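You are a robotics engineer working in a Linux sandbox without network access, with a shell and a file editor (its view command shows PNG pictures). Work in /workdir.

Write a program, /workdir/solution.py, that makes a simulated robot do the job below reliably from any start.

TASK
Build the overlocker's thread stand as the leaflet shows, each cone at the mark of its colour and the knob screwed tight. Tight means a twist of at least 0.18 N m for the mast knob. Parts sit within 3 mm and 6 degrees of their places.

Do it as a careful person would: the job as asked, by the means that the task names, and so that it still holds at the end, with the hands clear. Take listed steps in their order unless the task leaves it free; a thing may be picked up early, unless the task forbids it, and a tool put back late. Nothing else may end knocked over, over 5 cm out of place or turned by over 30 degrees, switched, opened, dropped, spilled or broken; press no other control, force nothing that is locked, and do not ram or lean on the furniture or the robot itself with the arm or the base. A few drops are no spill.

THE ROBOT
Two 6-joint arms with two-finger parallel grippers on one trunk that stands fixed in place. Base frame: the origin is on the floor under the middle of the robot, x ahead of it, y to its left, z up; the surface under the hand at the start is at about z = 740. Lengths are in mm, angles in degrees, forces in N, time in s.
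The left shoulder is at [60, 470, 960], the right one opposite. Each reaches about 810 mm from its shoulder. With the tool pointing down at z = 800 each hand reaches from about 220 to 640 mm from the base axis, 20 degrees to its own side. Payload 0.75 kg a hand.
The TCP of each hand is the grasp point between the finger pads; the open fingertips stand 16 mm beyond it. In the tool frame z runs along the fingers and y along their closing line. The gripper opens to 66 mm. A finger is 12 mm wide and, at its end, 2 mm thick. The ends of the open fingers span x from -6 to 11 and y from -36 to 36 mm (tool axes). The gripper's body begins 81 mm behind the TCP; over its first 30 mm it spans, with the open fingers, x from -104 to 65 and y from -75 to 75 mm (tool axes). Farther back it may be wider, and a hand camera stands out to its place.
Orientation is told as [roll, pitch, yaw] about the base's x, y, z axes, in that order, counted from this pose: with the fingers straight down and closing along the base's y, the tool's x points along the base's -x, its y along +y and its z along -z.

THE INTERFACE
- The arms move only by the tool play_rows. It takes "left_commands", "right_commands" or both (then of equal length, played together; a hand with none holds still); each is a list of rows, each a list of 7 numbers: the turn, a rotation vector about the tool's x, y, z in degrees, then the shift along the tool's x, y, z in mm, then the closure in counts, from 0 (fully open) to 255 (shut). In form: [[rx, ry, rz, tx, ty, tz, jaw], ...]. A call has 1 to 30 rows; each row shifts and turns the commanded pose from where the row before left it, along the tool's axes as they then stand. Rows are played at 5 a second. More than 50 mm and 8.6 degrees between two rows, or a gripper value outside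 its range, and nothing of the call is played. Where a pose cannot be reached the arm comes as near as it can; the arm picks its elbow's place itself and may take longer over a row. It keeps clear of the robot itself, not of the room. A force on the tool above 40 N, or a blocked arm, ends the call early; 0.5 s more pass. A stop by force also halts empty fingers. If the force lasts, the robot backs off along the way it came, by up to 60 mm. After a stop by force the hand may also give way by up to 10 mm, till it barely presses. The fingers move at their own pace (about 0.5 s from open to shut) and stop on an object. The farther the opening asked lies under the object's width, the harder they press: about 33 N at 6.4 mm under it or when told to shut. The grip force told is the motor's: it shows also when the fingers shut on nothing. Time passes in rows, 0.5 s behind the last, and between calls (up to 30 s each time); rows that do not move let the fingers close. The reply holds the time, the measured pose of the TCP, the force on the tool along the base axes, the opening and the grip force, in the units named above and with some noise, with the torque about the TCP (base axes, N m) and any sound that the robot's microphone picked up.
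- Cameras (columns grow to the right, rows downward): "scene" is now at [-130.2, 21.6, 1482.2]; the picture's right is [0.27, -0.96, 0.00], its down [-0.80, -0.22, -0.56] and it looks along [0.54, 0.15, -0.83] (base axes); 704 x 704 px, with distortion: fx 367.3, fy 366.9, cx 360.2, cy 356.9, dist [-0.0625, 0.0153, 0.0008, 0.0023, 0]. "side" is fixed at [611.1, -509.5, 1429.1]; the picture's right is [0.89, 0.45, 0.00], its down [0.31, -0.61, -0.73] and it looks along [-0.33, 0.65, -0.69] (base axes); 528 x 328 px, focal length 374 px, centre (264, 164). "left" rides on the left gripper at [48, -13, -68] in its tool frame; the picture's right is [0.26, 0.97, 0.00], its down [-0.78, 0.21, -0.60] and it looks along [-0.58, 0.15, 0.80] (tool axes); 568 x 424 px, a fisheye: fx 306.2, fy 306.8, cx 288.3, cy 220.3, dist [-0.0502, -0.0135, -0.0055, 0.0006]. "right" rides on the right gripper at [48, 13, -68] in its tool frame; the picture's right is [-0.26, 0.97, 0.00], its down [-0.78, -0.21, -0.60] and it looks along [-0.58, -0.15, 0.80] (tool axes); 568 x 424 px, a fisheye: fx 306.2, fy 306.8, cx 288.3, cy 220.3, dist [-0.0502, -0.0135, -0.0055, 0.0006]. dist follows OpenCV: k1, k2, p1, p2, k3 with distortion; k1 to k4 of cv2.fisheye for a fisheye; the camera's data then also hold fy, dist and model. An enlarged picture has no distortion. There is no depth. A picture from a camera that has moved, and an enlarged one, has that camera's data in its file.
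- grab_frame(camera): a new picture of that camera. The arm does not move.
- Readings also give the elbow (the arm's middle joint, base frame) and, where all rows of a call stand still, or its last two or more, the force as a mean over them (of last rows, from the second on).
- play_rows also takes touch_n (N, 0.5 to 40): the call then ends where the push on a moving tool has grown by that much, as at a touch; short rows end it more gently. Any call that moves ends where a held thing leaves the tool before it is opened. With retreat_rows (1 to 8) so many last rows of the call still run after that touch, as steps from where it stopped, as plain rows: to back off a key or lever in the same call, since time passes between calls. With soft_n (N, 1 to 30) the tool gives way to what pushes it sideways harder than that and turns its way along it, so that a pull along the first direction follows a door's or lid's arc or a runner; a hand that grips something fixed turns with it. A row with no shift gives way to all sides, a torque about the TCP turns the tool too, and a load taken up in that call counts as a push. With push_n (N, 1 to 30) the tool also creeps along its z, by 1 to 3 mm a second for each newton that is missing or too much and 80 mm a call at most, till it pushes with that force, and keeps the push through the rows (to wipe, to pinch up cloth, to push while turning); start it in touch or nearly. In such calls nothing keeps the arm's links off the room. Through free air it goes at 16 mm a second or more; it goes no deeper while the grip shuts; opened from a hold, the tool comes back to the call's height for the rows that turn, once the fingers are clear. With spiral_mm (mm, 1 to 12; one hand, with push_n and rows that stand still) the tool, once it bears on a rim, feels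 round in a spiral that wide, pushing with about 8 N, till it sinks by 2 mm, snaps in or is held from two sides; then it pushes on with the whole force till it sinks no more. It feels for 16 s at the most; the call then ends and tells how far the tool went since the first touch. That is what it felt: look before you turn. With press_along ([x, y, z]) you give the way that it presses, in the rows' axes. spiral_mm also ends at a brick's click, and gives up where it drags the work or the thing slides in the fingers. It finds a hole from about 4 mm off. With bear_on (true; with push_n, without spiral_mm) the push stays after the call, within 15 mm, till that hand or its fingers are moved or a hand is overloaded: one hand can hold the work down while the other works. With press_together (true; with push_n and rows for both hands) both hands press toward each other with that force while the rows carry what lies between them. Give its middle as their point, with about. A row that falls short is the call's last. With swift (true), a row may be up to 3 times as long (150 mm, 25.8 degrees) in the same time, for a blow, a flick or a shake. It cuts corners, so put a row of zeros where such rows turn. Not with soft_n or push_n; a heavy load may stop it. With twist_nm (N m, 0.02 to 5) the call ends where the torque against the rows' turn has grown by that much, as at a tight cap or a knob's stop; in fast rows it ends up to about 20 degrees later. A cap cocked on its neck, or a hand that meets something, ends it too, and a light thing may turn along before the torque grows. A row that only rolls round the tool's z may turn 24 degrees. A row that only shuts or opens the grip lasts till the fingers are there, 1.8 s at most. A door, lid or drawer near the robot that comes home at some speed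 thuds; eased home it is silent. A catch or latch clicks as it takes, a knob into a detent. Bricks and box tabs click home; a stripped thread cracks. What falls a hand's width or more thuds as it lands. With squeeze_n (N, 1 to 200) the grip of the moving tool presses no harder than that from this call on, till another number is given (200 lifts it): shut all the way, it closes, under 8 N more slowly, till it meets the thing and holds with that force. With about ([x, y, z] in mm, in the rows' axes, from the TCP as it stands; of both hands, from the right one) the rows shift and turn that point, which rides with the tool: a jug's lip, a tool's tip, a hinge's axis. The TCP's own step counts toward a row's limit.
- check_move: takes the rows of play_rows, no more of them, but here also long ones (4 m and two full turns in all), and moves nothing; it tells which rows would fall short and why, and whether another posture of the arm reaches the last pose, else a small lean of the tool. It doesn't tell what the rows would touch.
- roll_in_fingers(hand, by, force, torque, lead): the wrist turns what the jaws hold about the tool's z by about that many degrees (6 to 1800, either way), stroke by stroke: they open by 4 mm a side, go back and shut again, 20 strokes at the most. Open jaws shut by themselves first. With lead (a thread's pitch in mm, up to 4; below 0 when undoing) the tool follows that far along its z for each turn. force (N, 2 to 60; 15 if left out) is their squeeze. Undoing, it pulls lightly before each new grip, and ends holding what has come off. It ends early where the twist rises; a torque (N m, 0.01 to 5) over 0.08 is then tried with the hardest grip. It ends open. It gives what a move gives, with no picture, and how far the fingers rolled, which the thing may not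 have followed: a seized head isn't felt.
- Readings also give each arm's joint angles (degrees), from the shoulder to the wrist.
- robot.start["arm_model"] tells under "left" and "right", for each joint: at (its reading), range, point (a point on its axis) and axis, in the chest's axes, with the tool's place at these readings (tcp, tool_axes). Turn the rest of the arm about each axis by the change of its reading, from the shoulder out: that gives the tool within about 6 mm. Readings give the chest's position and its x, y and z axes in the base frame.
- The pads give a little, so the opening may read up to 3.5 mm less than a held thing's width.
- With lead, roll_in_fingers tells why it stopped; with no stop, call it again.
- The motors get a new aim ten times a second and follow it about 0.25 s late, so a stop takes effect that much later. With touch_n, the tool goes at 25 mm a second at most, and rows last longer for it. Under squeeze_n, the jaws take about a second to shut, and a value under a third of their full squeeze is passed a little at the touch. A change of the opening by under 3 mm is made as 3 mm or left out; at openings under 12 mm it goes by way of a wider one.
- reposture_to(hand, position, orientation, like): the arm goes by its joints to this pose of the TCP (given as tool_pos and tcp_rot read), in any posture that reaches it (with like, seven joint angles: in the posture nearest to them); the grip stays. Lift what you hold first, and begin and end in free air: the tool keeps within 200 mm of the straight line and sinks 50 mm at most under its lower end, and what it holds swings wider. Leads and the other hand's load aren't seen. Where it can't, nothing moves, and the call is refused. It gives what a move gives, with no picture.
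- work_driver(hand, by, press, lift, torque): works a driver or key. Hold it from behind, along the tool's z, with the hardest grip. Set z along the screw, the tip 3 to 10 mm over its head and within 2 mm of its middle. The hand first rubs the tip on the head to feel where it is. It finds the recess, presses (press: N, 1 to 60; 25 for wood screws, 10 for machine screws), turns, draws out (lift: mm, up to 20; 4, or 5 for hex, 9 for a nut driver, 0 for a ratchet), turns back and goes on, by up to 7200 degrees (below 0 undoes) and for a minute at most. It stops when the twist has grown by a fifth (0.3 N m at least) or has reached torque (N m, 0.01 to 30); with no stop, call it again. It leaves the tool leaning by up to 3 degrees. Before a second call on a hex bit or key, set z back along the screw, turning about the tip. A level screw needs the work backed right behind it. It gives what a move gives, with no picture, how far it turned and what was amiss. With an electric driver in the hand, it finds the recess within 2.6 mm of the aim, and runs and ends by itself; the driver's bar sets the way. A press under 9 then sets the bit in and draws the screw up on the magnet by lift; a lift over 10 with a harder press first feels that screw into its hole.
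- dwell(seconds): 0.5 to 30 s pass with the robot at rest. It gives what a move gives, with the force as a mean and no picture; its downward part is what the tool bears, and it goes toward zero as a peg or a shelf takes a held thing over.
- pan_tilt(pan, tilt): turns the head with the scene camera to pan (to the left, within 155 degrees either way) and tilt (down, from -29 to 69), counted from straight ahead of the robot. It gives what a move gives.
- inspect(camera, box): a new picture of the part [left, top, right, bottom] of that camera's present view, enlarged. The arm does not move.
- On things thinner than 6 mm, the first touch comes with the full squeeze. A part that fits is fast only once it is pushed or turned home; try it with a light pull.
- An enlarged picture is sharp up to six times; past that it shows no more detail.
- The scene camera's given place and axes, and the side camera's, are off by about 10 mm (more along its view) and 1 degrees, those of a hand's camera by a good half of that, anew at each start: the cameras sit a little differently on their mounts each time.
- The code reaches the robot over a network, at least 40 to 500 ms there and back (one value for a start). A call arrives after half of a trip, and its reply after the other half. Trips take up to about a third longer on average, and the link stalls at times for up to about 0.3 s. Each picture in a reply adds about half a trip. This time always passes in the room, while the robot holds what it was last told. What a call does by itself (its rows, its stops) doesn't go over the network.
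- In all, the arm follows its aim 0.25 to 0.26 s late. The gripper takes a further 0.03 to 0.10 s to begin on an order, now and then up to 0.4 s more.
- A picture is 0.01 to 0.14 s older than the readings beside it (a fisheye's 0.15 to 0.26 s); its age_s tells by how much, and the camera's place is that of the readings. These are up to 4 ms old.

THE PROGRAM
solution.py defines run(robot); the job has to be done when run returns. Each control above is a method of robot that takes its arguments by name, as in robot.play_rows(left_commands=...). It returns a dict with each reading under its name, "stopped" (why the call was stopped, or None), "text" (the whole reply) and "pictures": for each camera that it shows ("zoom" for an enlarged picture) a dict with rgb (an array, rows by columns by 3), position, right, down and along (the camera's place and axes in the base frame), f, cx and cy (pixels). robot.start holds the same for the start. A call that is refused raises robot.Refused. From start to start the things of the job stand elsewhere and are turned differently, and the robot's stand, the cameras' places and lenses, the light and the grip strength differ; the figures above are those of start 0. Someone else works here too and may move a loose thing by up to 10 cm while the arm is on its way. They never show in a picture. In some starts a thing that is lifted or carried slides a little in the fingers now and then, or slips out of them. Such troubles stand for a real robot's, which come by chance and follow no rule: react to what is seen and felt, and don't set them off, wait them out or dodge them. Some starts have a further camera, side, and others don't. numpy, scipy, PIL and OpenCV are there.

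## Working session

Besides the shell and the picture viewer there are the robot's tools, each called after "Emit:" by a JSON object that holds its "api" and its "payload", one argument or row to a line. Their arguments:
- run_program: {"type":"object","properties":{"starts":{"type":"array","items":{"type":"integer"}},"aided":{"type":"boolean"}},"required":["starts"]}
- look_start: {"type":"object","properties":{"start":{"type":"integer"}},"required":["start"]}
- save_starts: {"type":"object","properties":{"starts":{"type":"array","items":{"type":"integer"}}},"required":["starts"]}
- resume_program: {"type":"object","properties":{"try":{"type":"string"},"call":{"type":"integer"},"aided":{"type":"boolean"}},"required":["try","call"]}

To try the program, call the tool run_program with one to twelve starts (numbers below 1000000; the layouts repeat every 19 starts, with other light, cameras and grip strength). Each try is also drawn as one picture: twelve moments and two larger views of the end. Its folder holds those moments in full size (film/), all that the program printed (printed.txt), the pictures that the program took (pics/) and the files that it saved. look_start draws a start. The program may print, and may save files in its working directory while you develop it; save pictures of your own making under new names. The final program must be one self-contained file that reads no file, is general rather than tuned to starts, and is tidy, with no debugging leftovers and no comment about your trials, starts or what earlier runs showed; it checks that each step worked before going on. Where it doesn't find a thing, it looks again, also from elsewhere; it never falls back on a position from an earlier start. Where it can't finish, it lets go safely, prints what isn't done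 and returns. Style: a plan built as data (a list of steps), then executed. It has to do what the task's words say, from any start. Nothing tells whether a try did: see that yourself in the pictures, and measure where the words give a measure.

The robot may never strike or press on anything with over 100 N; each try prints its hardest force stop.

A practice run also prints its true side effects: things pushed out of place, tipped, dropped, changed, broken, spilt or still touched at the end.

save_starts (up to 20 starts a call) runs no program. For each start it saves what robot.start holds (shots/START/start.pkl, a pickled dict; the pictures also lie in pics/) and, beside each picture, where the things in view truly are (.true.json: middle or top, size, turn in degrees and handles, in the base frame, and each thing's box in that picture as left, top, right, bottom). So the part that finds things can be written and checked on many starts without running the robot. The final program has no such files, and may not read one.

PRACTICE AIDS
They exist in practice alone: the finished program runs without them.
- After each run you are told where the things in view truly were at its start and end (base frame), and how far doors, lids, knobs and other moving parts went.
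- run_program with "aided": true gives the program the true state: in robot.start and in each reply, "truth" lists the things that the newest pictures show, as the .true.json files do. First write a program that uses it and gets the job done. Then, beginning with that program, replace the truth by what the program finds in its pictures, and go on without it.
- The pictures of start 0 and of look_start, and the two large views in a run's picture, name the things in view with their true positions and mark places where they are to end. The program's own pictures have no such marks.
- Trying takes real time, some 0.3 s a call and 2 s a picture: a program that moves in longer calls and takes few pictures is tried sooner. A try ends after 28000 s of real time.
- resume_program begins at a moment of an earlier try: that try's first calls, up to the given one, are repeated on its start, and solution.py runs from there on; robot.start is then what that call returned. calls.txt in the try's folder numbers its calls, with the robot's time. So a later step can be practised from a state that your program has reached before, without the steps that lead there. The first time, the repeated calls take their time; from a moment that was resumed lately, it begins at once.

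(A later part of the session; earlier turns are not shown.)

```bash
cd /workdir; cat src/i_handling.py
```

```text
# ---------------------------------------------------------------- handling the parts

BACK = 70.0
FINGERTIPS = np.array([3.5, 0, 12])


@dataclass
class Hold:
    """A way for a hand to be on a part: the tool's pose in the part's frame, and the opening to get there."""

    cost: float
    grip: np.ndarray = None
    opening: float = OPEN


def opening_for(kind, grip, play=10):
    return min(OPEN, kind.width(inv(grip)) + play)


def best_hold(scene, arm, part, T, grip, rise, taking=False):
    """The best turn of a grip about the axis of a part at T, from where it is to go up by rise."""
    steps = [shift(-back * Z) for back in (0, 12, 24, 45, BACK)[:5 if taking else 3]]
    options = []
    for turn in part.kind.turns:
        turned_grip = pose(rot(turn * Z)) @ grip
        tool = T @ turned_grip
        if tool[2, 2] < 0.05 and abs(tool[2, 1]) < 0.45:
            poses = [tool @ step for step in steps] + [shift(share * rise * Z) @ tool for share in (0.2, 0.5, 1)]
            qs = [arm.ik(poses[k]) for k in (0, len(steps) - 1, -1)]
            if all(q is not None for q in qs) and np.ptp(qs, axis=0).max() < 60:
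                jinx = sum(8 * np.exp(-(size(gap(tool, other)) / 25) ** 2) for other in part.failed if taking)
                options.append((max(strain(arm, q) for q in qs) + 3 * abs(tool[2, 1]) + jinx, turned_grip, poses))
    best, things = Hold(np.inf), scene.things(part)
    floor = -10 if part.holder else min(0, room(as_balls(at(T, part.shape.hull)), scene.ground())) + 0.2
    for play, risk in ((18, 0), (10, 7)) if taking else ((10, 0),):
        opening = opening_for(part.kind, grip, play)
        gripper = gripper_balls(opening)
        for cost, turned_grip, poses in sorted(options, key=lambda option: option[0]):
            if cost + risk + 14 / FAR >= best.cost:
                break
            balls = np.array([np.c_[at(each, gripper[:, :3]), gripper[:, 3]] for each in poses])
            free = room(balls, things).min()
            if free > 2 and cost + risk + 14 / free < best.cost and room(balls[0], scene.ground()) > floor:
                best = Hold(cost + risk + 14 / free, turned_grip, opening)
    return best


def carry_plan(scene, arms, part, T, goal, rise, spare=()):
    """The cost, the arm and the hold by which a part at T best gets to the goal in one go; or None."""
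    plans = []
    for arm, (rank, grip) in product(arms, enumerate([*part.kind.grips, *spare])):
        cost = 0.15 * rank
        if not plans or cost < min(plans, key=lambda plan: plan[0])[0]:
            take = best_hold(scene, arm, part, T, grip, 35, True)
            if take.grip is not None:
                cost += take.cost + best_hold(scene, arm, part, goal, grip, rise).cost
                if cost < np.inf:
                    plans.append((cost, arm, take))
    return min(plans, key=lambda plan: plan[0], default=None)


def ways_out(scene, part):
    """The shifts along the ground that would give a part more room, or tip the bar off its edge; best first."""
    skin, things = as_balls(at(part.T, part.shape.skin)), scene.things(part) + [(BASE, scene.stand)]
    least = min(0, room(skin, things + scene.ground())) - 1
    tipping = part.T[:3, 2] * (part.kind is BARS)

    def gain(way):
        moved = np.array([skin + np.r_[share * way + Z, 0] for share in (0, 0.3, 0.6, 1)])
        before, after = room(moved[[0, -1], :, None], things).mean(1)
        passable = room(moved, things + scene.ground()).min() > least and on_table(scene, part.middle + way)
        return after - before - size(way) / 30 + min(abs(way @ tipping), 25) if passable else 0

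    ways = [(gain(way), way) for length in (12, 25, 40, 60) for way in length * ring(24, -7.5) @ scene.stand[:3, :3].T]
    return [way for gain, way in sorted(ways, key=lambda found: -found[0]) if gain > 0]


def drag_plan(scene, arms, part):
    """The arm, the hold of its shut fingers on top of a part, and the shift by which to drag it; or None."""
    depth = (part.shape.distance(at(inv(part.T), part.middle + np.outer(range(60), Z))) < 0).sum()
    gripper, things = gripper_balls(0), scene.things(part) + scene.ground()
    for way in ways_out(scene, part)[:12]:
        plans = []
        for arm, yaw, tilt in product(arms, range(0, 360, 30), both(20, 40)):
            tool = pose(rot(yaw * Z), part.middle) @ grip(depth + 1, 0, tilt)
            qs = [arm.ik(each) for each in (tool, tool @ shift(-BACK * Z), shift(way - 5 * Z) @ tool)]
            if all(q is not None for q in qs) and np.ptp(qs, axis=0).max() < 60:
                free = room(np.array([arm.balls(q, gripper) for q in qs]), things).min()
                if free > 3:
                    plans.append((strain(arm, qs[0]) + abs(tilt) / 30 + 14 / free, arm, inv(part.T) @ tool))
        if plans:
            cost, arm, tool = min(plans, key=lambda plan: plan[0])
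            return arm, Hold(cost, tool, 0), way
    return None


def free_spots(scene, part, near):
    """Places on the bare board or table with room for a part, the handiest first."""
    radius = part.shape.half.max()
    spots = at(scene.stand, grid(np.arange(-195, 150, 15), span(520, 15), (0,)))
    spots[:, 2] = ground_level(scene, spots)
    rims = spots[:, None] + (radius + 2) * ring(12)
    spots = spots[(np.ptp(ground_level(scene, rims), axis=1) == 0) & on_table(scene, spots)
                  & (spots[:, 2] < scene.stand[2, 3] - 5)]
    column = np.c_[np.outer((5, 25, 60, 90), Z), np.full(4, radius)]
    free = room(as_balls(spots)[:, None] + column, scene.things(part))
    return spots[free > 12][np.argsort(near(spots[free > 12]) + 300 / free[free > 12])]


class Handler:
    """Takes parts up, carries them, and puts them down or into their places."""

    def __init__(self, cell):
        self.cell, self.scene, self.arms = cell, cell.scene, cell.arms

    def plan(self, part, goal, rise):
        """The arm and the hold for the next leg, and its end if that is not the goal; empty if none will do."""
        direct = carry_plan(self.scene, self.arms, part, part.T, goal, rise)
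        best = (*direct, None) if direct else (np.inf,)
        if best[0] > 9:
            for via in self.stopovers(part, goal):
                first = carry_plan(self.scene, self.arms, part, part.T, via, 35, part.kind.spare)
                cost = max(first[0], self.onward_cost(part, via, goal, rise)) + 3 if first else np.inf
                if cost < best[0]:
                    best = (cost, *first[1:], via)
                    if cost < 11:
                        break
        return best[1:]

    def onward_cost(self, part, T, goal, rise):
        """The cost of getting a part from T to the goal, or else of standing it upright where it lies."""
        direct = carry_plan(self.scene, self.arms, part, T, goal, rise)
        if direct or T[2, 2] > 0.7 or part.kind is MASTS:
            return direct[0] if direct else np.inf
        upright = laid(self.scene, part.shape, np.eye(3), at(T, part.shape.middle))
        righting = carry_plan(self.scene, self.arms, part, T, upright, 35, part.kind.spare)
        return righting[0] + 4 if righting else np.inf

    def stopovers(self, part, goal):
        """Poses in which a part may be put down on its way, to be taken anew."""
        giver, taker = [min(self.arms, key=lambda arm: size(point - arm.shoulder)) for point in (part.middle, goal[:3, 3])]

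        def near(spots):
            reaches = [np.linalg.norm((spots - arm.shoulder)[:, :2], axis=1) for arm in (giver, taker)]
            return np.maximum(np.max(reaches, axis=0), 420) + 0.1 * np.linalg.norm(spots - part.middle, axis=1)

        if isinstance(part.shape, Prism):
            yield from (T for T in on_rests(self.scene, part.kind) if vacant(self.scene, part.shape, T))
        chosen = []
        for spot in free_spots(self.scene, part, near):
            if all(size(spot - other) > 35 for other in chosen) and len(chosen) < 10:
                inward = rot((heading(taker.shoulder - spot) + both(50, 100)[len(chosen) % 5]) * Z)
                chosen.append(spot)
                for lean in part.kind.leans[:1 + (angle(part.T[:3, 2], Z) > 45 and part.kind is not BARS)]:
                    yield laid(self.scene, part.shape, inward @ rot(lean * Y), spot)

    def reach(self, arm, part, hold):
        """Brings the fingers to their hold on a part; False if it turns out to lie otherwise than planned."""
        planned = part.T @ hold.grip
        part.failed += (planned,)
        self.cell.move(arm, arm.ik(planned @ shift(-BACK * Z), strict=False), OPEN)
        arm.rest()
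        self.cell.observe(arm, part)
        tool = part.T @ hold.grip
        change = gap(planned, tool)
        if size(change[:3]) > 7 or size(change[3:]) > 6:
            part.failed = part.failed[:-1]
            return False
        balls = np.array([arm.balls(arm.ik(tool @ shift(-back * Z), strict=False), gripper_balls(hold.opening))
                          for back in (0, 15, 35)])
        if not part.sure or room(balls, self.scene.things(part)).min() < -1:
            return False
        arm.rest(hold.opening)
        self.carry(arm, tool @ shift(-14 * Z), 20)
        arm.settle(tool @ shift(-10 * Z), 1.5, 2, slack=2)
        self.carry(arm, tool, 5)
        if arm.settle(tool, 1.5, 2) > 4:
            raise Setback(f"the fingers did not get to the {part.kind.name}")
        return True

    def drag(self, part):
        """Drags a part that cannot be taken up towards open ground, under the tips of the shut fingers."""
        plan = drag_plan(self.scene, self.arms, part)
        if not plan:
            part.sure = 1
            raise Setback("there is no way to carry it")
        arm, hold, way = plan
        if self.reach(arm, part, hold):
            pressed = shift(-5.5 * Z) @ part.T @ hold.grip
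            part.T, part.sure = shift(way) @ part.T, 1
            self.carry(arm, pressed, 3, free=False)
            self.carry(arm, shift(way) @ pressed, 5, free=False)
            self.withdraw(arm)

    def take(self, arm, part, squeeze):
        """Shuts the fingers on a part, which centres it between them."""
        arm.rest(0, 5, squeeze_n=squeeze)
        kind, held = part.kind, inv(arm.T) @ part.T
        if not 0.58 * kind.width(held) < arm.width < kind.width(held) + 4:
            part.sure = 0
            raise Setback(f"the fingers missed the {kind.name}")
        between_fingers = at(held, at(inv(held), FINGERTIPS)[2] * Z)
        if isinstance(part.shape, Prism):
            face = held[:3, np.abs(held[1, :3]).argmax()]
            held = turned(held, swing(face, np.sign(face[1]) * Y), between_fingers)
        part.holder, part.held, arm.load = arm, shift(-between_fingers[1] * Y) @ held, part

    def carry(self, arm, tool, step, free=True):
        """Moves the tool straight; only a move through free air tells of the joints' friction."""
        if arm.slide(tool, step, learn=free):
            raise Setback(f"the {arm.side} arm was stopped")

    def holds(self, arm):
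        """Whether the arm still has its load; if not, the part counts as lost."""
        part = arm.load
        if part and arm.width < 0.45 * part.kind.width(part.held):
            self.let_go(arm)
            part.sure = 0
        return arm.load is not None

    def let_go(self, arm):
        part = arm.load
        part.T, part.holder, arm.load = arm.T @ part.held, None, None

    def measure(self, arm):
        """Measures how the part sits in the hand, and improves the calibration on the stand."""
        cell, part = self.cell, arm.load
        view = cell.picture(arm)
        cell.mask(arm, view, part)
        tool, shape = arm.T, part.kind.outline_in_hand(part.held, arm.width)
        pivot, expected = tool @ shift(FINGERTIPS), tool @ part.held
        seen = fit([view], shape, expected, (0.7, 0.7, 0.7, 1.5, 0.7, 1.5), 10, pivot, 0.7)
        sightings = [(merit(seen) + 0.06, seen)]
        for turn, slid in [(0, 2)] + [(turn, 11) for turn in both(10, 20, 32)]:
            guess = turned(expected, rot(turn * tool[:3, 1]), pivot[:3, 3])
            shifts = grid(span(slid, 1), (0,), span(slid, 1)) @ tool[:3, :3].T
            guess = best_shift(view, shape, guess, shifts, 2.5).T
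            seen = fit([view], shape, guess, (2, 6, 2, 3, 1, 3), 12, pivot, 0.7)
            sightings.append((merit(seen) - 0.005 * size(gap(inv(pivot) @ expected, inv(pivot) @ seen.T)), seen))
            if max(belief for belief, _ in sightings) > 0.66:
                break
        belief, seen = max(sightings, key=lambda sighting: sighting[0])
        if belief < 0.4 or not self.holds(arm):
            raise Setback(f"the {part.kind.name} does not show in the hand")
        part.held = inv(tool) @ seen.T
        cell.sight_stand(arm, view)
        return view

    def lined_up(self, arm, goal):
        """The tool's pose that has the part at the goal, with the least turn."""
        part = arm.load
        now = arm.T @ part.held
        R = swing(now[:3, 2], goal[:3, 2]) @ now[:3, :3]
        if isinstance(part.shape, Prism):
            period = 360 / len(part.kind.turns)
            R = rot(-wrap(heading(goal[:3, :3].T @ R[:, 0]), period) * goal[:3, 2]) @ R
        return pose(R, goal[:3, 3]) @ inv(part.held)

    def hover(self, arm, place, rise):
        """Carries the part to rise over its place, and measures it there."""
        part = arm.load
        for _ in range(3):
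            held = part.held
            hold = best_hold(self.scene, arm, part, place(), inv(held), rise)
            if hold.grip is None:
                raise Setback(f"the {part.kind.name} sits badly in the hand")
            self.cell.move(arm, arm.ik(shift(rise * Z) @ place() @ hold.grip))
            arm.rest()
            self.measure(arm)
            if size(gap(held, part.held)[:3]) < 6:
                return

    def set_down(self, arm, T):
        """Puts the part down on the table in this pose."""
        local = inv(self.scene.stand) @ T
        self.hover(arm, lambda: self.scene.stand @ local, 35)
        self.seat(arm, self.lined_up(arm, self.scene.stand @ local))
        self.release(arm)

    def put_away(self, arm):
        """Puts the part back where it lay, or on a free spot, if need be turned as the hand can manage."""
        part = arm.load
        now = arm.T @ part.held
        spots = [part.T, *self.stopovers(part, now)]
        spots += [laid(self.scene, part.shape, R, at(T, part.shape.middle))
                  for R in (now[:3, :3], tool_turn(0) @ part.held[:3, :3]) for T in spots]
        for T in spots:
            if best_hold(self.scene, arm, part, T, inv(part.held), 35).grip is not None:
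                with suppress(Setback):
                    return self.set_down(arm, T)
                if not self.holds(arm):
                    return
        raise Setback(f"there is no place to put the {part.kind.name} down")

    def seat(self, arm, tool):
        """Lowers the load, the last of the way slowly, until it or the hand comes to the ground."""
        free = room(arm.balls(arm.ik(tool, strict=False), gripper_balls(arm.width)), self.scene.ground())
        tool = shift(-min(free, 1.5) * Z) @ tool
        if arm.T[2, 3] > tool[2, 3] + 13:
            self.carry(arm, shift(9.5 * Z) @ tool, 12)
        arm.slide(tool, 4, learn=False)

    def release(self, arm):
        part = arm.load
        arm.rest(opening_for(part.kind, inv(part.held)), 2)
        self.let_go(arm)
        self.withdraw(arm)

    def lower_until_touch(self, arm):
        path = arm.straight(shift((self.scene.stand[2, 3] + TABLE_TOP - arm.T[2, 3]) * Z) @ arm.T, 4)
        if path:
            arm.follow(path, learn=False, touch_n=8)

    def back_off(self, arm):
        """Opens an empty hand and draws it back, if it is close to anything."""
        balls = arm.balls(arm.joints, gripper_balls(arm.width))
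        if room(balls, self.scene.things() + self.scene.ground()) < 20:
            arm.rest(max(arm.opening, min(OPEN, arm.width + 12)), 2)
            self.withdraw(arm)

    def withdraw(self, arm):
        tool = arm.T
        for back, step in ((20, 8), (BACK, 25), (45, 25)):
            if arm.ik(tool @ shift(-back * Z)) is not None and gap(tool, arm.T)[5] > 10 - back:
                arm.slide(tool @ shift(-back * Z), step, learn=False)

    def mate(self, arm, place, depth, test):
        """Lowers the part test mm into its place, which is depth deep, trying anew where it catches."""
        part = arm.load
        self.hover(arm, place, depth + 14)
        first = part.held
        for offset in [np.zeros(3)] * 2 + list(1.3 * ring(6)[[0, 3, 1, 4, 2, 5]]) + list(2.4 * ring(6)):
            tool = shift(offset) @ self.lined_up(arm, place())
            self.carry(arm, shift((depth + 7) * Z) @ tool, 6)
            self.carry(arm, shift((depth + 4) * Z) @ tool, 6)
            if arm.settle(shift((depth + 3) * Z) @ tool, 0.8, 3, part.held[:3, 3], slack=3) > 4:
                raise Setback(f"the {arm.side} arm is held up")
            self.carry(arm, shift((depth - test) * Z) @ tool, 3, free=False)
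            self.measure(arm)
            axis, foot = (inv(place()) @ arm.T @ part.held)[:3, 2:].T
            if foot[2] < depth - test + 3 and size(foot[:2]) < 5 and angle(axis, Z) < 12:
                return
            self.carry(arm, shift((depth + 12 - foot[2]) * Z) @ arm.T, 8, free=False)
            if size(gap(first, part.held)[:3]) > 12:
                raise Setback(f"the {part.kind.name} has turned in the hand")
            arm.rest()
            self.measure(arm)
        raise Setback(f"the {part.kind.name} does not go in")
```

```bash
cd /workdir/runs/025_start1010; cut -c1-150 calls.txt | sed -n '440,600p'
```

```text
440 660.9 s play_rows
441 661.9 s play_rows
442 663.6 s play_rows
443 663.7 s grab_frame
444 665.0 s play_rows
445 665.8 s play_rows
446 665.9 s grab_frame
447 667.0 s play_rows
448 668.0 s play_rows
449 669.0 s play_rows
450 670.0 s play_rows
451 671.6 s play_rows
452 671.6 s grab_frame
453 673.0 s play_rows
454 673.8 s play_rows
455 673.8 s grab_frame
456 675.0 s play_rows
457 676.0 s play_rows
458 676.9 s play_rows
459 678.5 s play_rows
460 678.6 s grab_frame
461 680.0 s play_rows
462 680.8 s play_rows
463 680.9 s grab_frame
464 682.0 s play_rows
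465 683.0 s play_rows
466 684.0 s play_rows
467 685.0 s play_rows
468 686.5 s play_rows
469 686.6 s grab_frame
470 688.0 s play_rows
471 688.7 s play_rows
472 688.8 s grab_frame
473 690.2 s play_rows
474 691.3 s play_rows
475 692.3 s play_rows
476 693.9 s play_rows
477 693.9 s grab_frame
478 695.3 s play_rows
479 696.1 s play_rows
480 696.2 s grab_frame
481 697.3 s play_rows
482 698.3 s play_rows
483 699.3 s play_rows
484 700.9 s play_rows
485 701.0 s grab_frame
486 702.3 s play_rows
487 703.7 s play_rows
488 704.7 s play_rows
489 706.1 s play_rows
490 707.5 s play_rows
491 708.3 s play_rows
492 708.4 s grab_frame
493 714.6 s play_rows
494 715.4 s play_rows
495 716.2 s play_rows
496 716.3 s grab_frame
497 720.2 s play_rows
498 721.0 s play_rows
499 721.0 s grab_frame
500 722.5 s play_rows
501 723.9 s play_rows
502 724.9 s play_rows
503 726.1 s play_rows
504 727.7 s play_rows
505 729.0 s play_rows
506 732.8 s play_rows
507 733.6 s play_rows
508 733.6 s grab_frame
509 734.9 s play_rows
510 735.8 s play_rows
511 738.0 s play_rows
512 738.1 s grab_frame
513 739.7 s play_rows
514 740.5 s play_rows
515 740.5 s grab_frame
516 741.9 s play_rows
517 742.9 s play_rows
518 743.9 s play_rows
519 746.1 s play_rows
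520 746.1 s grab_frame
521 747.5 s play_rows
522 748.6 s play_rows
523 750.0 s play_rows
524 751.3 s play_rows
525 752.1 s play_rows
526 752.2 s grab_frame
527 753.8 s play_rows
528 754.6 s play_rows
529 755.4 s play_rows
530 755.5 s grab_frame
531 760.4 s play_rows
532 761.1 s play_rows
533 761.9 s play_rows
534 762.0 s grab_frame
535 764.3 s play_rows
536 765.0 s play_rows
537 765.2 s grab_frame
538 772.4 s play_rows
539 773.8 s play_rows
540 774.5 s play_rows
541 774.6 s grab_frame
542 782.2 s play_rows
543 783.0 s play_rows
544 783.2 s grab_frame
545 791.4 s play_rows
546 794.2 s play_rows
547 795.1 s play_rows
548 795.1 s grab_frame
549 800.3 s play_rows
550 801.0 s play_rows
551 801.1 s grab_frame
552 807.5 s play_rows
553 808.2 s play_rows
554 808.3 s grab_frame
555 814.7 s play_rows
556 815.4 s play_rows
557 815.5 s grab_frame
558 820.9 s play_rows
559 821.7 s play_rows
560 821.8 s grab_frame
561 826.8 s play_rows
562 827.6 s play_rows
563 827.7 s grab_frame
564 834.8 s play_rows
565 835.6 s play_rows
566 835.6 s grab_frame
567 847.4 s play_rows
568 849.2 s play_rows
569 850.0 s play_rows
570 850.0 s grab_frame
571 854.0 s play_rows
572 854.8 s play_rows
573 854.9 s grab_frame
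574 859.4 s play_rows
575 860.2 s play_rows
576 860.3 s grab_frame
577 870.3 s play_rows
578 871.0 s play_rows
579 871.1 s grab_frame
580 877.7 s play_rows
581 878.5 s play_rows
582 878.5 s grab_frame
583 884.3 s play_rows
584 885.0 s play_rows
585 885.1 s grab_frame
586 891.4 s play_rows
587 894.6 s play_rows
588 895.4 s play_rows
589 895.5 s grab_frame
590 900.4 s play_rows
591 901.2 s play_rows
592 901.2 s grab_frame
593 907.6 s play_rows
594 910.6 s play_rows
595 911.4 s play_rows
596 911.5 s grab_frame
597 919.3 s play_rows
598 920.1 s play_rows
599 920.2 s grab_frame
600 927.0 s play_rows
```

```bash
cd /workdir; cat src/h_cell.py
```

```text
# ---------------------------------------------------------------- looking and moving

OVERHEAD = 905.0
PATIENCE = 36
SAG = np.array([0.3, 0.3, 0.3, 1.2, 1.2, 1.2])
SIDES = {"left": 1, "right": -1}
SURVEY = ((-140, 0), (-110, -290), (30, -330), (-90, 260), (30, 300), (-70, 460), (150, 430),
          (-170, -180), (-60, -470), (40, 0), (150, -400), (-190, 380))


class Cell:
    """The robot at the table: it moves its arms clear of things and keeps the scene up to date."""

    def __init__(self, robot):
        self.robot = robot
        self.arms = [Arm(robot, side) for side in SIDES]
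        self.whites = {}
        self.scene = self.calibration = None

    def park(self, arm):
        place = arm.shoulder + [270, -20 * SIDES[arm.side], 110]
        goal = arm.ik(pose(tool_turn(0), place))
        if np.abs(goal - arm.joints).max() > 3:
            self.travel(arm, goal)

    def travel(self, arm, goal, opening=None):
        if arm.lost:
            arm.find_aim()
        stops = route(self.scene, arm, goal) if self.scene else [goal]
        path = [q for a, b in zip([arm.joints] + stops, stops) for q in arm.sweep(a, b)]
        if arm.follow(path, opening, learn=False):
            raise Setback(f"the {arm.side} arm was stopped on its way")

    def move(self, arm, goal, opening=None):
        """Takes an arm to a posture, with the other one out of its way."""
        self.park(self.arms[arm is self.arms[0]])
        self.travel(arm, goal, opening)

    def picture(self, arm, box=None):
        """A picture from a hand's camera, or an enlarged part of it, in its true place."""
        if box is None:
            picture = self.robot.grab_frame(camera=arm.side)["pictures"][arm.side]
        else:
            picture = self.robot.inspect(camera=arm.side, box=box)["pictures"]["zoom"]
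        view = View(picture, arm.correction)
        if box is None:
            arm.q = arm.ik(view.told @ inv(arm.told_mount), strict=False)
        return view

    def mask(self, arm, view, but=None):
        """Notes in a view what the fingers, the platform and the other parts hide."""
        view.uncover()
        for side in (1, -1):
            view.cover(at(arm.T, finger_points(arm.width, side)), 0, int(view.f[0] / 80))
        if but is not None and but.holder:
            return
        if arm.load:
            view.cover(at(arm.T @ arm.load.held, arm.load.shape.hull), 0, 8)
        edge = PLATFORM.middle + PLATFORM.half * [1, 0, 1]
        for y in span(560, 80):
            view.cover(edge + grid((-150, -50, 0), (y - 40, y, y + 40), (-30, 0)), size(edge + y * Y - view.eye) - 40)
        for part in self.scene.known(but):
            if part.sure:
                view.cover(at(part.T, part.shape.hull))

    def stand_shape(self, eye):
        return stand_outline(eye, self.scene.colours, self.scene.slid)

    def find_stand(self):
        """Looks for the stand with the head, turning it until the stand shows."""
        found = find_stand(View(self.robot.start["pictures"]["scene"]))
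        for pan in (20, 0, 40, -20):
            if found:
                break
            for arm in self.arms:
                self.park(arm)
            self.robot.pan_tilt(pan=pan, tilt=52)
            found = find_stand(View(self.robot.grab_frame(camera="scene")["pictures"]["scene"]))
        if not found:
            raise Setback("the stand is not in sight")
        self.calibration = Calibration(self.arms, found[0])
        self.scene = Scene(self.calibration.stand, found[1])

    def sight_fingers(self, arm):
        """Measures where a hand's camera sits, from the fingers in its picture."""
        view = self.picture(arm)
        view.T = arm.mount

        def shape(_):
            return finger_outline(arm.width)

        rough = best_shift(view, shape, np.eye(4), grid(span(13.5, 1.5), span(12, 1.5), span(18, 2)))
        seen = fit([view], shape, rough.T, (0.6, 0.6, 0.6, 4, 4, 4), 5, view.T)
        if seen.good(0.7, 30):
            self.calibration.add(arm, None, inv(seen.T) @ view.T, seen.information)
        return seen.good(0.7, 30)

    def sight_stand(self, arm, view, doubt=1.0):
        """Improves the calibration from the stand in a hand's picture, and sets the scene as it shows there."""
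        self.scene.move_to(self.calibration.stand)
        self.mask(arm, view)
        T = self.scene.stand
        if doubt > 10:
            found = find_stand(view)
            T = found[0] if found else best_shift(view, self.stand_shape, T, grid(*[span(40, 2)] * 2, (0,)), 3).T
        spread = min(doubt, 8) * np.array([0.25, 0.25, 0.35, 1, 1, 1])
        seen = fit([view], self.stand_shape, T, 3 * spread, 3 + 1.4 * min(doubt, 8), view.T)
        if doubt <= 1 and seen.score < 0.75 and self.base_has_slid(view, seen.score):
            seen = fit([view], self.stand_shape, T, 3 * spread, 4.4, view.T)
        if not (seen.good(0.6, 70) or doubt <= 1 and seen.good(0.78)):
            return False
        camera = inv(seen.T) @ view.T
        self.calibration.add(arm, arm.q, camera, seen.information)
        view.T = arm.correction @ view.told
        rest = gap(inv(self.calibration.stand) @ view.T, camera)
        rest = np.linalg.solve(seen.information + np.diag(1 / SAG ** 2), seen.information @ rest)
        self.scene.move_to(view.T @ nudge(-rest) @ inv(view.T) @ self.calibration.stand)
        if self.whites.get(arm) is None:
            self.whites[arm] = white_of(view, self.scene.stand)
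        return True

    def base_has_slid(self, view, score):
        """Notes the base's new place if it fits a view far better there than the stand did, with this score."""
        def shape(eye):
            return base_outline(eye, self.scene.colours)

        scene, shifts = self.scene, grid(span(12, 1.5), span(12, 1.5), (0,))
        rough = max((best_shift(view, shape, scene.base @ pose(rot(turn * Z)), shifts) for turn in span(6, 1.5)), key=merit)
        seen = fit([view], shape, rough.T, (0.3, 0.3, 2, 3, 3, 1.5), 5)
        way = gap(scene.base, seen.T) * (0, 0, 1, 1, 1, 0)
        slid = seen.good(max(0.75, score + 0.15), 60) and size(way * (0, 0, 2.5, 1, 1, 0)) > 2.5
        if slid:
            scene.slid = scene.slid @ nudge(way)
            for part in scene.parts:
                if part.placed:
                    part.T = scene.base @ inv(scene.base @ nudge(-way)) @ part.T
        return slid

    def calibrate(self, arm, count):
        """Looks at the fingers and the stand from several postures, until the arm is calibrated."""
        tried, fingers, sightings = [], 0, 0
        while (sightings < count or fingers < 2) and len(tried) < count + 5:
            target = at(self.scene.stand, (-20, 0 if arm.side == "left" else -80, 0))
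            goal = vantage(self.scene, arm, target, 290 if arm.side == "left" else 380, tried, OVERHEAD)
            if goal is None:
                break
            tried.append(goal)
            self.move(arm, goal, (44, OPEN)[fingers > 0])
            arm.rest()
            if fingers < 2:
                fingers += self.sight_fingers(arm)
            sightings += self.sight_stand(arm, self.picture(arm), (40, 6, 3)[min(sightings, 2)])
        if sightings < 2 or not fingers:
            raise Setback(f"the {arm.side} hand's camera could not be calibrated")

    def prepare(self, kinds):
        """Finds the stand and calibrates both arms on it; the parts of these kinds are then to be found."""
        for attempts_left in (2, 1, 0):
            try:
                self.find_stand()
                for arm, count in zip(self.arms, (6, 3)):
                    self.calibrate(arm, count)
                self.scene.parts = [Part(kind) for kind in kinds]
                return
            except Setback:
                if not attempts_left:
                    raise

    def observe(self, arm, target=None):
        """Takes a picture and brings the places of the loose parts up to date with it."""
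        scene, view = self.scene, self.picture(arm)
        self.sight_stand(arm, view)
        for part in scene.known():
            if not part.placed and size(part.middle - view.eye) < SIGHT:
                self.follow_part(arm, view, part, part is target)
        for kind in dict.fromkeys(part.kind for part in scene.parts):
            missing = [part for part in scene.parts if part.kind is kind and not part.sure]
            if missing:
                self.mask(arm, view)
                for _, seen in zip(missing, search(scene, view, self.whites[arm], kind)):
                    middle = at(seen.T, kind.shape.middle)
                    part = min((part for part in missing if not part.sure),
                               key=lambda part: np.inf if part.T is None else size(middle - part.middle))
                    part.T, part.sure = seen.T, 1
        return view

    def follow_part(self, arm, view, part, aimed):
        """Fits a known part anew if enough of it is in sight, and notes if it has gone."""
        self.mask(arm, view, part)
        best = 0
        for loose in (False, True):
            seen = fit_resting(self.scene, view, part.kind, part.T, 5 + 3 * loose, loose)
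            if not whole(view, part.kind, seen, 0.35 if aimed else 0.75):
                return
            if part.kind is MASTS:
                other = fit_resting(self.scene, view, MASTS, turned(seen.T, rot(180 * Z), part.middle), 5, loose)
                seen = other if other.good(seen.score + 0.08, 0.8 * seen.count) else seen
            alike = part.sure > 1 and seen.good(0.8) or looks_like(view, self.whites[arm], part.kind, seen.T)
            if seen.good(0.62 if aimed else 0.78) and alike:
                part.T, part.sure = seen.T, part.sure + 1
                return
            best = max(best, seen.score)
        if aimed or part.sure < 2 or best < 0.5:
            part.sure = 0

    def look_at(self, target, distance, tried):
        """Brings a hand's camera over a point, turned unlike the postures tried; None if none can."""
        for arm in sorted(self.arms, key=lambda arm: size(target - arm.shoulder) - 60 * SIDES[arm.side]):
            goal = vantage(self.scene, arm, target, distance, tried, OVERHEAD)
            if goal is not None:
                tried.append(goal)
                self.move(arm, goal, OPEN)
                arm.rest()
                return arm
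        tried.append(self.arms[0].joints)
        return None

    def survey(self, kind):
        """The loose parts of a kind, after looking at and for all parts until each has been seen twice."""
        loose, visits = [part for part in self.scene.parts if not part.placed], defaultdict(list)
        while True:
            ready = [part for part in loose if part.kind is kind and part.sure > 1]
            doubtful = [part for part in loose if part.sure < 2
                        and part.sought < PATIENCE * (2 if part.kind is kind and not ready else 1)]
            if ready and not doubtful:
                return ready
            if not doubtful:
                raise Setback("it is not to be found")
            key, target = self.next_look(doubtful, visits)
            arm = self.look_at(target, max(210, 290 - 35 * len(visits[key])), visits[key])
            if arm:
                self.observe(arm)
            for part in doubtful:
                part.sought = 0 if part.sure > 1 else part.sought + 1
                if part.sure == 1 and len(visits[part]) > 2:
                    part.T, part.sure, visits[part] = None, 0, []

    def next_look(self, doubtful, visits):
        """The part or the spot on the table that is most worth a look, and its place."""
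        known = [part for part in doubtful if part.T is not None]
        wanted = [(part.sure, part, part.middle) for part in known]
        if not all(part.sure for part in doubtful):
            for spot in SURVEY:
                place = at(self.scene.stand, (*spot, BOARD_TOP))
                way = min((size(place - part.middle) for part in known if not part.sure), default=0)
                wanted.append((0.3 + way / 1500, spot, place))
        return min(wanted, key=lambda want: want[0] + 2 * len(visits[want[1]]))[1:]
```

```bash
cd /workdir; cat src/g_parts.py src/f_scene.py
```

```text
# ---------------------------------------------------------------- the parts

def grip(height, depth, tilt, offset=3.5):
    """The tool's pose on a part: its fingertips depth beyond the point at this height on the axis."""
    R = tool_turn(0, tilt)
    return pose(R, height * Z - R @ [offset, 0, 16 - depth])


def grips(holds, tilts, offset=3.5):
    return [grip(height, depth, tilt, offset) for (height, depth), tilt in product(holds, tilts)]


def both(*tilts):
    return [0] + [sign * tilt for tilt in tilts for sign in (1, -1)]


@dataclass(eq=False)
class Kind:
    """What a part looks like and how it is handled. The spare grips do for carrying it, not for fitting it."""

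    name: str
    shape: object
    paint: np.ndarray
    leans: tuple
    grips: list
    spare: list
    turns: tuple
    squeeze: float
    colour: str = None

    def width(self, held):
        """How wide the part is between the fingertips."""
        if isinstance(self.shape, Prism):
            return 2 * self.shape.half[0]
        return 2 * self.shape.radius_at(np.clip(at(inv(held), 12 * Z)[2], 2, self.shape.height - 2))

    def outline_in_hand(self, held, opening):
        """The outline from close by: the knob shows the rim of its top, and foam is squashed by the fingers."""
        if self.shape is KNOB:
            return lambda eye: np.vstack([KNOB.outline(eye), arc(KNOB.height * Z, KNOB.radius_at(KNOB.height), 24)])
        give = max(0, 1 - (opening + 2.2) / self.width(held)) if self.shape is PAD else 0
        squash = np.eye(9)
        squash[:6, :6] -= give * np.kron(np.eye(2), np.outer(held[1, :3], held[1, :3]))
        return lambda eye: self.shape.outline(eye) @ squash


SIGHT = 450.0
ALL_ROUND = tuple(range(0, 360, 15))
PAD_GRIPS = [grip(1.6 + 0.03 * abs(tilt), 0, tilt, 3.5 + 3 * np.sign(tilt))
             for tilt in (-20, -30, -10, 0, -40, 10, -50, 20, 30, 40, 50)]
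PADS = Kind("foam pad", PAD, DARK, (0,), PAD_GRIPS[:6], PAD_GRIPS[6:], ALL_ROUND, 12)
INSERTS = Kind("centring insert", INSERT, BRIGHT, (0, 96, 180),
               grips([(19, 7)], both(10, 20, 30, 45, 60)), grips([(19, 7)], both(90, 120, 135)[1:]), ALL_ROUND, 20)
CONES = {colour: Kind(colour + " cone", cone_shape(tint), tint, (0, 96.5),
                      grips([(66, 7)], both(12, 25)) + grips([(54, 8)], both(40, 55, 70, 85)[1:]),
                      grips([(54, 8)], both(100, 115, 130)[1:]), ALL_ROUND, 30, colour)
         for colour, tint in TINTS.items()}
MASTS = Kind("mast", MAST, ANY, (90,), grips([(148, 4), (128, 4)], (-60, -50, -70, -80, -90)),
             grips([(height, 3) for height in (100, 60, 180, 20)], (-90, -65, -115, -40, -140)), (0, 90, 180, 270), 200)
ACROSS = pose(rot(90 * Z))
BARS = Kind("guide bar", BAR, DARK, (0, 90), [ACROSS @ each for each in grips([(6, 4)], both(12, 24, 36))],
            [ACROSS @ shift(out * X) @ each for out in (35, -35, 90, -90, 122, -122)
             for each in grips([(6, 3)], np.sign(out) * np.array([0, -25, -50]))], (0, 180), 200)
KNOBS = Kind("knob", KNOB, TINTS["red"], (0, 90, 180), grips([(12, 8)], (0,), 0),
             grips([(12, 5)], both(15, 30, 45, 60, 90, 135)[1:]), ALL_ROUND, 200, "red")


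@dataclass(eq=False)
class Part:
    """A part at the pose T, which sure pictures in a row have borne out, or held by an arm.

    sought counts the looks since it was last sure, and failed lists the poses of the tool
    in which an attempt to take it up came to nothing.
    """

    kind: Kind
    T: np.ndarray = None
    sure: int = 0
    placed: bool = False
    holder: Arm = None
    held: np.ndarray = None
    sought: int = 0
    failed: tuple = ()

    @property
    def shape(self):
        return self.kind.shape

    @property
    def middle(self):
        return at(self.T, self.shape.middle)


def ground_level(scene, points, supports=GROUND):
    """The height of the table, the board, the base or a rest under each point."""
    local = at(inv(scene.stand), points)[..., None, :2]
    centres, halves = supports.boxes[:, 0], supports.boxes[:, 1]
    over = (np.abs(local - centres[:, :2]) < halves[:, :2]).all(-1)
    return scene.stand[2, 3] + np.where(over, (centres + halves)[:, 2], TABLE_TOP).max(-1)


def laid(scene, shape, R, middle):
    """The pose of a part, turned by R, that rests on the ground under this middle."""
    T = pose(R, middle - R @ shape.middle)
    points = at(T, shape.hull)
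    return shift((ground_level(scene, points) - points[:, 2]).max() * Z) @ T


def straddles(scene, shape, T):
    """Whether a part lies over an edge of the ground."""
    return np.ptp(ground_level(scene, at(T, shape.hull))) > 0


def on_table(scene, points):
    x, y, _ = np.moveaxis(at(inv(scene.stand), points), -1, 0)
    return (x > -280) & (x < np.where(np.abs(y) < 235, 135, 330)) & (np.abs(y) < 590)


def looks_like(view, white, kind, T):
    """Whether the picture has the part's colour where the part would be."""
    points = at(T, kind.shape.hull)
    points = points.mean(0) + 0.8 * (points - points.mean(0))
    inside = view.silhouette(points) & (view.depth > size(points.mean(0) - view.eye) - kind.shape.height / 2)
    around = view.silhouette(at(T, kind.shape.hull), 9) & ~view.silhouette(at(T, kind.shape.hull), 3)
    if inside.sum() < 30 or not around.any():
        return False
    hue, chroma = hue_and_chroma(view.rgb[inside] / white)
    if kind.colour:
        return np.mean((np.abs(wrap(hue - HUES[kind.colour])) < 24) & (chroma > 0.15)) > 0.25
    grey = np.median(view.rgb[inside].mean(1))
    if kind.paint is DARK:
        return np.median(chroma) < 0.3 and grey < 0.8 * np.percentile(view.rgb[around].mean(1), 70)
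    return np.median(chroma) < 0.3 and grey > 0.35 * np.percentile(view.rgb[::4, ::4], 90)


def fit_resting(scene, view, kind, T, doubt, loose=False):
    """Fits a part that rests near the pose T, at most doubt off it."""
    middle = at(T, kind.shape.middle)
    lean, rise = (12, 4) if loose or straddles(scene, kind.shape, T) else (1.5, 1.5)
    noise = max(0.8 if isinstance(kind.shape, Prism) else 0.5, 0.25 * view.scale(middle))
    seen = fit([view], kind.shape.outline, T, (lean, lean, 10, doubt, doubt, rise),
               max(3.5, doubt * view.scale(middle)), shift(middle), noise)
    if kind is MASTS and abs(seen.T[2, 2]) < 0.5:
        seen.T = seen.T @ pose(rot(wrap(heading(seen.T[2]), 90) * Z))
    return seen


def overhead(scene, view, height, step):
    """The table from above at a height over the board, the places of its cells, and which of them count."""
    corner = scene.stand[:2, 3] - [290, 600]
    picture, places = top_view(view, scene.stand[2, 3] + BOARD_TOP + height, corner,
                               (int(630 / step), int(1200 / step)), step)
    near = np.linalg.norm(places - view.eye, axis=-1) < SIGHT
    return picture, places, view.shows(places) & on_table(scene, places) & near


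def blob_guesses(scene, view, kind):
    """For each spot that stands out in a round part's colour, the ways in which the part may rest there."""
    shape = kind.shape
    picture, places, valid = overhead(scene, view, min(0.8 * shape.height, 35), 3.0)
    stain, weight = np.log(picture + 8) @ kind.paint.astype(np.float32), valid.astype(np.float32)
    narrow, wide = [cv2.GaussianBlur(stain * weight, (0, 0), blur) / (cv2.GaussianBlur(weight, (0, 0), blur) + 1e-3)
                    for blur in (shape.radius / 7, shape.radius / 2)]
    response = (narrow - wide) * cv2.erode(weight, np.ones((5, 5)))
    peaks = (response > (0.07 if kind.colour else 0.04)) & (response == cv2.dilate(response, np.ones((11, 11))))
    for place in places[peaks][np.argsort(-response[peaks])][:4 if kind.colour else 14]:
        guesses = []
        for lean in kind.leans:
            height = shape.radius if lean % 180 else 0.75 * shape.height
            middle = view.on_level(view.project(place), ground_level(scene, place) + height)[0]
            turns = [rot(yaw * Z) @ rot(lean * Y) for yaw in (ALL_ROUND if lean % 180 else (0,))]
            if not lean and straddles(scene, shape, shift(middle)):
                turns += [rot(16 * scene.stand[:3, :3] @ level(yaw)) for yaw in (0, 90, 180, 270)]
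            reach, step = (12 + shape.height / 3.5, 3) if not lean % 180 else (6 + shape.height / 8, 3)
            guesses += [(laid(scene, shape, R, middle), grid(*[span(reach, step)] * 2, (0,))) for R in turns]
        yield guesses


def along_x(kind):
    """The ways in which a long part can lie along the x axis."""
    if kind is MASTS:
        return [rot(flip * Z) @ rot(90 * Y) for flip in (0, 180)]
    return [rot(90 * Z) @ rot(lean * Y) for lean in kind.leans]


def on_rests(scene, kind):
    """The poses of a long part on the pairs of rests."""
    turns = [rot(90 * Z) @ R for R in along_x(kind)[:1 + (kind is MASTS)]]
    return [scene.stand @ pose(R, (x, 0, RESTS.height + 6) - R @ kind.shape.middle)
            for x in np.unique(RESTS.boxes[:, 0, 0]) for R in turns]


def line_guesses(scene, view, kind):
    """For each pair of rests and each long straight edge, the ways in which a long part may lie there."""
    for T, y in product(on_rests(scene, kind), span(12, 6)):
        yield [(shift(y * Y) @ T, grid(span(6, 1.5), span(2, 2), (0,)))]
    picture, places, valid = overhead(scene, view, 18, 1.0)
    grey = np.clip(picture.mean(2) * 150 / np.median(view.rgb), 0, 255).astype(np.uint8)
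    found = cv2.createLineSegmentDetector(quant=1.0).detect(grey)[0]
    ends = [] if found is None else np.clip(found.reshape(-1, 2, 2), 0, np.subtract(grey.shape[::-1], 1))
    lines = [(b - a, (a + b).astype(int) // 2) for a, b in ends if 30 < size(b - a) < 290]
    lines = [(way, cell) for way, cell in lines if valid[cell[1], cell[0]]]
    for way, cell in sorted(lines, key=lambda found: -size(found[0]))[:24]:
        reach = kind.shape.half.max() - size(way) / 2 + 12
        turn = rot(heading(way[::-1]) * Z)
        yield [(shift(rise * Z) @ laid(scene, kind.shape, turn @ R, places[cell[1], cell[0]]),
                grid(span(max(reach, 12), 3), span(16, 2), (0,)) @ turn.T) for R in along_x(kind) for rise in (0, 10)]


def supported(scene, shape, T):
    """Whether a part in this pose touches the ground or the rests, without sinking into them."""
    points = at(T, shape.hull)
    under = np.maximum(ground_level(scene, points), ground_level(scene, points, RESTS))
    return abs((points[:, 2] - under).min()) < 5


def merit(seen):
    """How far a sighting is to be believed; a part with a short outline or on its side less so."""
    return seen.score + 0.03 * seen.T[2, 2] - 2 / max(seen.count, 1)


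def vacant(scene, shape, T):
    """Whether a part in this pose would keep out of the things that are known."""
    points = at(T, shape.middle + 0.9 * (shape.skin - shape.middle))
    things = scene.fixtures() + [(part.shape, part.T) for part in scene.known() if part.sure]
    return room(as_balls(points), things) > -2.5


def search(scene, view, white, kind):
    """The parts of a kind that a view shows and that are not yet known, best first."""
    found = []
    for guesses in (blob_guesses if isinstance(kind.shape, Lathe) else line_guesses)(scene, view, kind):
        rough = sorted((best_shift(view, kind.shape.outline, T, shifts) for T, shifts in guesses), key=merit)
        rough = [guess for guess in rough if guess.score > 0.2 and supported(scene, kind.shape, guess.T)]
        found += [fit_resting(scene, view, kind, guess.T, 4) for guess in rough[-3:]]
    for seen in sorted(found, key=merit, reverse=True):
        if (convincing(scene, kind, seen) and whole(view, kind, seen) and vacant(scene, kind.shape, seen.T)
                and looks_like(view, white, kind, seen.T)):
            yield seen


def convincing(scene, kind, seen):
    """Whether a fit is good enough for a new find; shadows and the edges of the ground look much like the mast."""
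    if kind is not MASTS:
        return merit(seen) > 0.8
    stations = at(seen.T, np.outer((40, 100, 160), Z))[:, None] + 16 * ring(8)
    return merit(seen) > 0.88 and not np.ptp(ground_level(scene, stations), axis=1).all()


def whole(view, kind, seen, share=0.7):
    """Whether most of the part's outline is in sight."""
    return seen.count >= share * len(kind.shape.outline(at(inv(seen.T), view.eye)))


# ---------------------------------------------------------------- the scene

FAR = 40.0


class Scene:
    """Where the stand and the parts are, and how much room that leaves."""

    def __init__(self, stand, colours):
        self.stand, self.colours, self.parts = stand, colours, []
        self.slid = np.eye(4)

    @property
    def base(self):
        """The pose of the stand's base, which may have slid on the board."""
        return self.stand @ self.slid

    def move_to(self, stand):
        """Takes a better estimate of the stand's pose; the parts go along."""
        for part in self.known():
            part.T = stand @ inv(self.stand) @ part.T
        self.stand = stand

    def fixtures(self):
        return [(POSTS, self.base), (RESTS, self.stand), (WALL, self.stand), (LEAFLET, self.stand @ LEAFLET_POSE), *ROBOT]

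    def known(self, but=None):
        return [part for part in self.parts if part.T is not None and not part.holder and part is not but]

    def things(self, but=None):
        return self.fixtures() + [(part.shape, part.T) for part in self.known(but)]

    def ground(self):
        return [(GROUND, self.stand)]


def room(balls, things):
    """How far each set of balls (x, y, z, radius) keeps off the things, up to FAR."""
    centres, radii = balls[..., :3], balls[..., 3]
    least = np.full(radii.shape, FAR)
    low, high = centres.reshape(-1, 3).min(0), centres.reshape(-1, 3).max(0)
    for shape, T in things:
        middle = at(T, shape.middle)
        if size(middle - np.clip(middle, low, high)) < size(shape.half) + radii.max() + FAR:
            local = at(inv(T), centres)
            near = (np.abs(local - shape.middle) - shape.half).max(-1) < radii + FAR
            least[near] = np.minimum(least[near], shape.distance(local[near]) - radii[near])
    return least.min(-1)


def tool_turn(yaw, tilt=0):
    """The tool pointing down, turned by yaw and leant about its closing line, away from its camera."""
    return rot(yaw * Z) @ rot((180 - tilt) * Y)


def strain(arm, q):
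    """How awkward a posture is."""
    return (max(0, 55 - q[2]) / 12) ** 2 + (max(0, 40 - q[4]) / 12) ** 2 + (q[3] / 80) ** 2 + (q[5] / 150) ** 2


def raised(arm, q, lift):
    """The posture with the tool as it is but higher, and drawn in as far as the reach needs."""
    _, wrist, T = arm.skeleton(q)
    reach = wrist + lift * Z - arm.shoulder
    reach[:2] *= min(1, np.sqrt(max(570 ** 2 - reach[2] ** 2, 1)) / size(reach[:2]))
    higher = arm.ik(shift(arm.shoulder + reach - wrist) @ T)
    return higher if higher is not None and np.abs(higher - q).max() < 90 else q - [0, lift / 8, 0, 0, 0, 0]


def route(scene, arm, goal, margin=30.0):
    """The lowest way to a posture, as a list of postures, that keeps well clear of everything between its ends."""
    gripper, things = gripper_balls(max(arm.width, arm.opening)), scene.things() + scene.ground()
    if arm.load:
        gripper = np.vstack([gripper, as_balls(at(arm.load.held, arm.load.shape.skin))])

    def clear(postures):
        return room(np.array([arm.balls(q, gripper) for q in postures]), things)

    def places(postures):
        return np.array([arm.fk(q)[:3, 3] for q in postures])

    ends = [arm.joints, goal]
    tight, ways = clear(ends) - 2, []
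    for lifts in sorted(product((0, 35, 70, 120, 180, 250), repeat=2), key=sum):
        stops = [ends[0], *[raised(arm, q, lift) for q, lift in zip(ends, lifts) if lift], goal]
        postures = [q for a, b in zip(stops, stops[1:]) for q in arm.sweep(a, b, 14)]
        away, free = np.linalg.norm(places(postures)[:, None] - places(ends), axis=-1), clear(postures)
        lack = np.maximum(np.minimum((tight + 0.3 * away).min(1), margin) - free, 0)
        if free.min() >= min(*tight, 5):
            ways.append((lack @ lack + sum(lifts) / 3, stops[1:]))
        if ways and min(cost for cost, _ in ways) <= sum(lifts) / 3:
            break
    if not ways:
        raise Setback(f"the {arm.side} arm has no clear way")
    return min(ways, key=lambda way: way[0])[1]


def vantage(scene, arm, target, distance, tried=(), floor=0):
    """A posture from which the hand's camera sees a point, turned unlike those tried; or None."""
    sight = arm.mount[:3, :3] @ unit([0, -0.27, 1])
    gripper, things = gripper_balls(OPEN), scene.things() + scene.ground()
    options = []
    for yaw, tilt in grid(range(0, 360, 20), (-25, -10, 5, 20, 35)):
        R = tool_turn(yaw, tilt)
        T = pose(R, target - R @ (distance * sight + arm.mount[:3, 3]))
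        q = arm.ik(T)
        if q is not None and T[2, 3] > floor:
            alike = sum(6 * np.exp(-(size(gap(T, arm.fk(other))[:3]) / 55) ** 2) for other in tried)
            travel = np.abs(q - arm.joints).max() / 120
            options.append((strain(arm, q) + (angle(R @ sight, -Z) / 28) ** 2 + alike + travel, q))
    for _, q in sorted(options, key=lambda option: option[0]):
        if room(arm.balls(q, gripper), things) > 25:
            return q
    return None
```

```bash
cd /workdir/runs/025_start1010; ls pics | sed -n '200,275p' | tr '\n' ' '; cat /workdir/dev/mont.py; ls film
```

```text
538_left.png 542_left.json 542_left.png 545_left.json 545_left.png 554_left.json 554_left.png 558_left.json 558_left.png 562_left.json 562_left.png 567_left.json 567_left.png 573_left.json 573_left.png 577_left.json 577_left.png 581_left.json 581_left.png 584_left.json 584_left.png 588_left.json 588_left.png 592_left.json 592_left.png 596_left.json 596_left.png 599_left.json 599_left.png 602_left.json 602_left.png 605_left.json 605_left.png 608_left.json 608_left.png 612_left.json 612_left.png 615_left.json 615_left.png 619_left.json 619_left.png 622_left.json 622_left.png 625_left.json 625_left.png 629_left.json 629_left.png 632_left.json 632_left.png 635_left.json 635_left.png 639_right.json 639_right.png 642_right.json 642_right.png 646_left.json 646_left.png 650_left.json 650_left.png 653_left.json 653_left.png 656_left.json 656_left.png 659_left.json 659_left.png 662_left.json 662_left.png 665_left.json 665_left.png 668_left.json 668_left.png 673_left.json 673_left.png 677_right.json 677_right.png 680_right.json import sys
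from PIL import Image
import numpy as np
def mont(ims,cols,out='/workdir/pics/v.png',scale=1.0,gain=None):
    ims=[Image.open(i).convert('RGB') if isinstance(i,str) else Image.fromarray(np.ascontiguousarray(i)) for i in ims]
    if gain: ims=[i.point(lambda v:min(255,int(v*gain))) for i in ims]
    ims=[i.resize((int(i.width*scale),int(i.height*scale)),Image.LANCZOS) for i in ims] if scale!=1 else ims
    w=max(i.width for i in ims);h=max(i.height for i in ims)
    M=Image.new('RGB',(w*cols,h*((len(ims)+cols-1)//cols)))
    for k,i in enumerate(ims): M.paste(i,((k%cols)*w,(k//cols)*h))
    M.save(out)
if __name__=='__main__':
    mont(sys.argv[3:],int(sys.argv[1]),scale=float(sys.argv[2]))
00_0s.png
01_44s.png
02_93s.png
03_144s.png
04_211s.png
05_300s.png
06_412s.png
07_566s.png
08_782s.png
09_919s.png
10_1083s.png
11_1225s.png
```

```bash
cd /workdir/runs/025_start1010; ls pics/*.png | awk -F/ '{print $2}' | tr '\n' ' ' | cut -c1-3000
```

```text
000_left.png 000_right.png 000_scene.png 000_side.png 007_left.png 008_left.png 012_left.png 013_left.png 018_left.png 023_left.png 027_left.png 031_left.png 036_right.png 037_right.png 040_right.png 041_right.png 045_right.png 050_left.png 054_left.png 058_left.png 062_left.png 066_left.png 070_left.png 073_left.png 077_left.png 081_left.png 084_left.png 088_left.png 091_left.png 095_left.png 105_left.png 110_left.png 117_left.png 122_left.png 134_left.png 138_left.png 141_left.png 147_left.png 150_left.png 156_left.png 164_left.png 169_left.png 179_left.png 183_left.png 191_left.png 195_left.png 206_left.png 210_left.png 218_left.png 221_left.png 231_left.png 235_left.png 243_left.png 246_left.png 255_left.png 260_left.png 267_left.png 271_left.png 281_left.png 285_left.png 293_left.png 296_left.png 308_left.png 314_left.png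 321_left.png 325_left.png 335_left.png 339_left.png 347_left.png 350_left.png 359_left.png 367_left.png 374_left.png 377_left.png 392_left.png 403_left.png 411_left.png 422_left.png 427_left.png 433_left.png 436_left.png 448_left.png 453_left.png 460_left.png 463_left.png 466_left.png 470_left.png 480_left.png 487_left.png 490_left.png 497_left.png 500_left.png 505_left.png 508_left.png 514_left.png 517_left.png 522_left.png 525_left.png 530_left.png 538_left.png 542_left.png 545_left.png 554_left.png 558_left.png 562_left.png 567_left.png 573_left.png 577_left.png 581_left.png 584_left.png 588_left.png 592_left.png 596_left.png 599_left.png 602_left.png 605_left.png 608_left.png 612_left.png 615_left.png 619_left.png 622_left.png 625_left.png 629_left.png 632_left.png 635_left.png 639_right.png 642_right.png 646_left.png 650_left.png 653_left.png 656_left.png 659_left.png 662_left.png 665_left.png 668_left.png 673_left.png 677_right.png 680_right.png 684_left.png 687_left.png 690_left.png 693_left.png 696_left.png 699_left.png 703_left.png 706_left.png 709_left.png 712_left.png 715_left.png 718_left.png 721_left.png 724_left.png 728_left.png 732_right.png 735_right.png 739_left.png 742_left.png 745_left.png 748_left.png 751_left.png 755_left.png 758_left.png 761_left.png 764_left.png 767_left.png 770_left.png 774_right.png 777_right.png 
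```

```bash
cd /workdir/runs/025_start1010/pics; python3 /workdir/dev/mont.py 4 0.7 448_left.png 453_left.png 460_left.png 463_left.png 466_left.png 470_left.png 480_left.png 487_left.png 490_left.png 497_left.png 500_left.png 505_left.png 508_left.png 514_left.png 517_left.png 522_left.png
```

```text
(no output)
```

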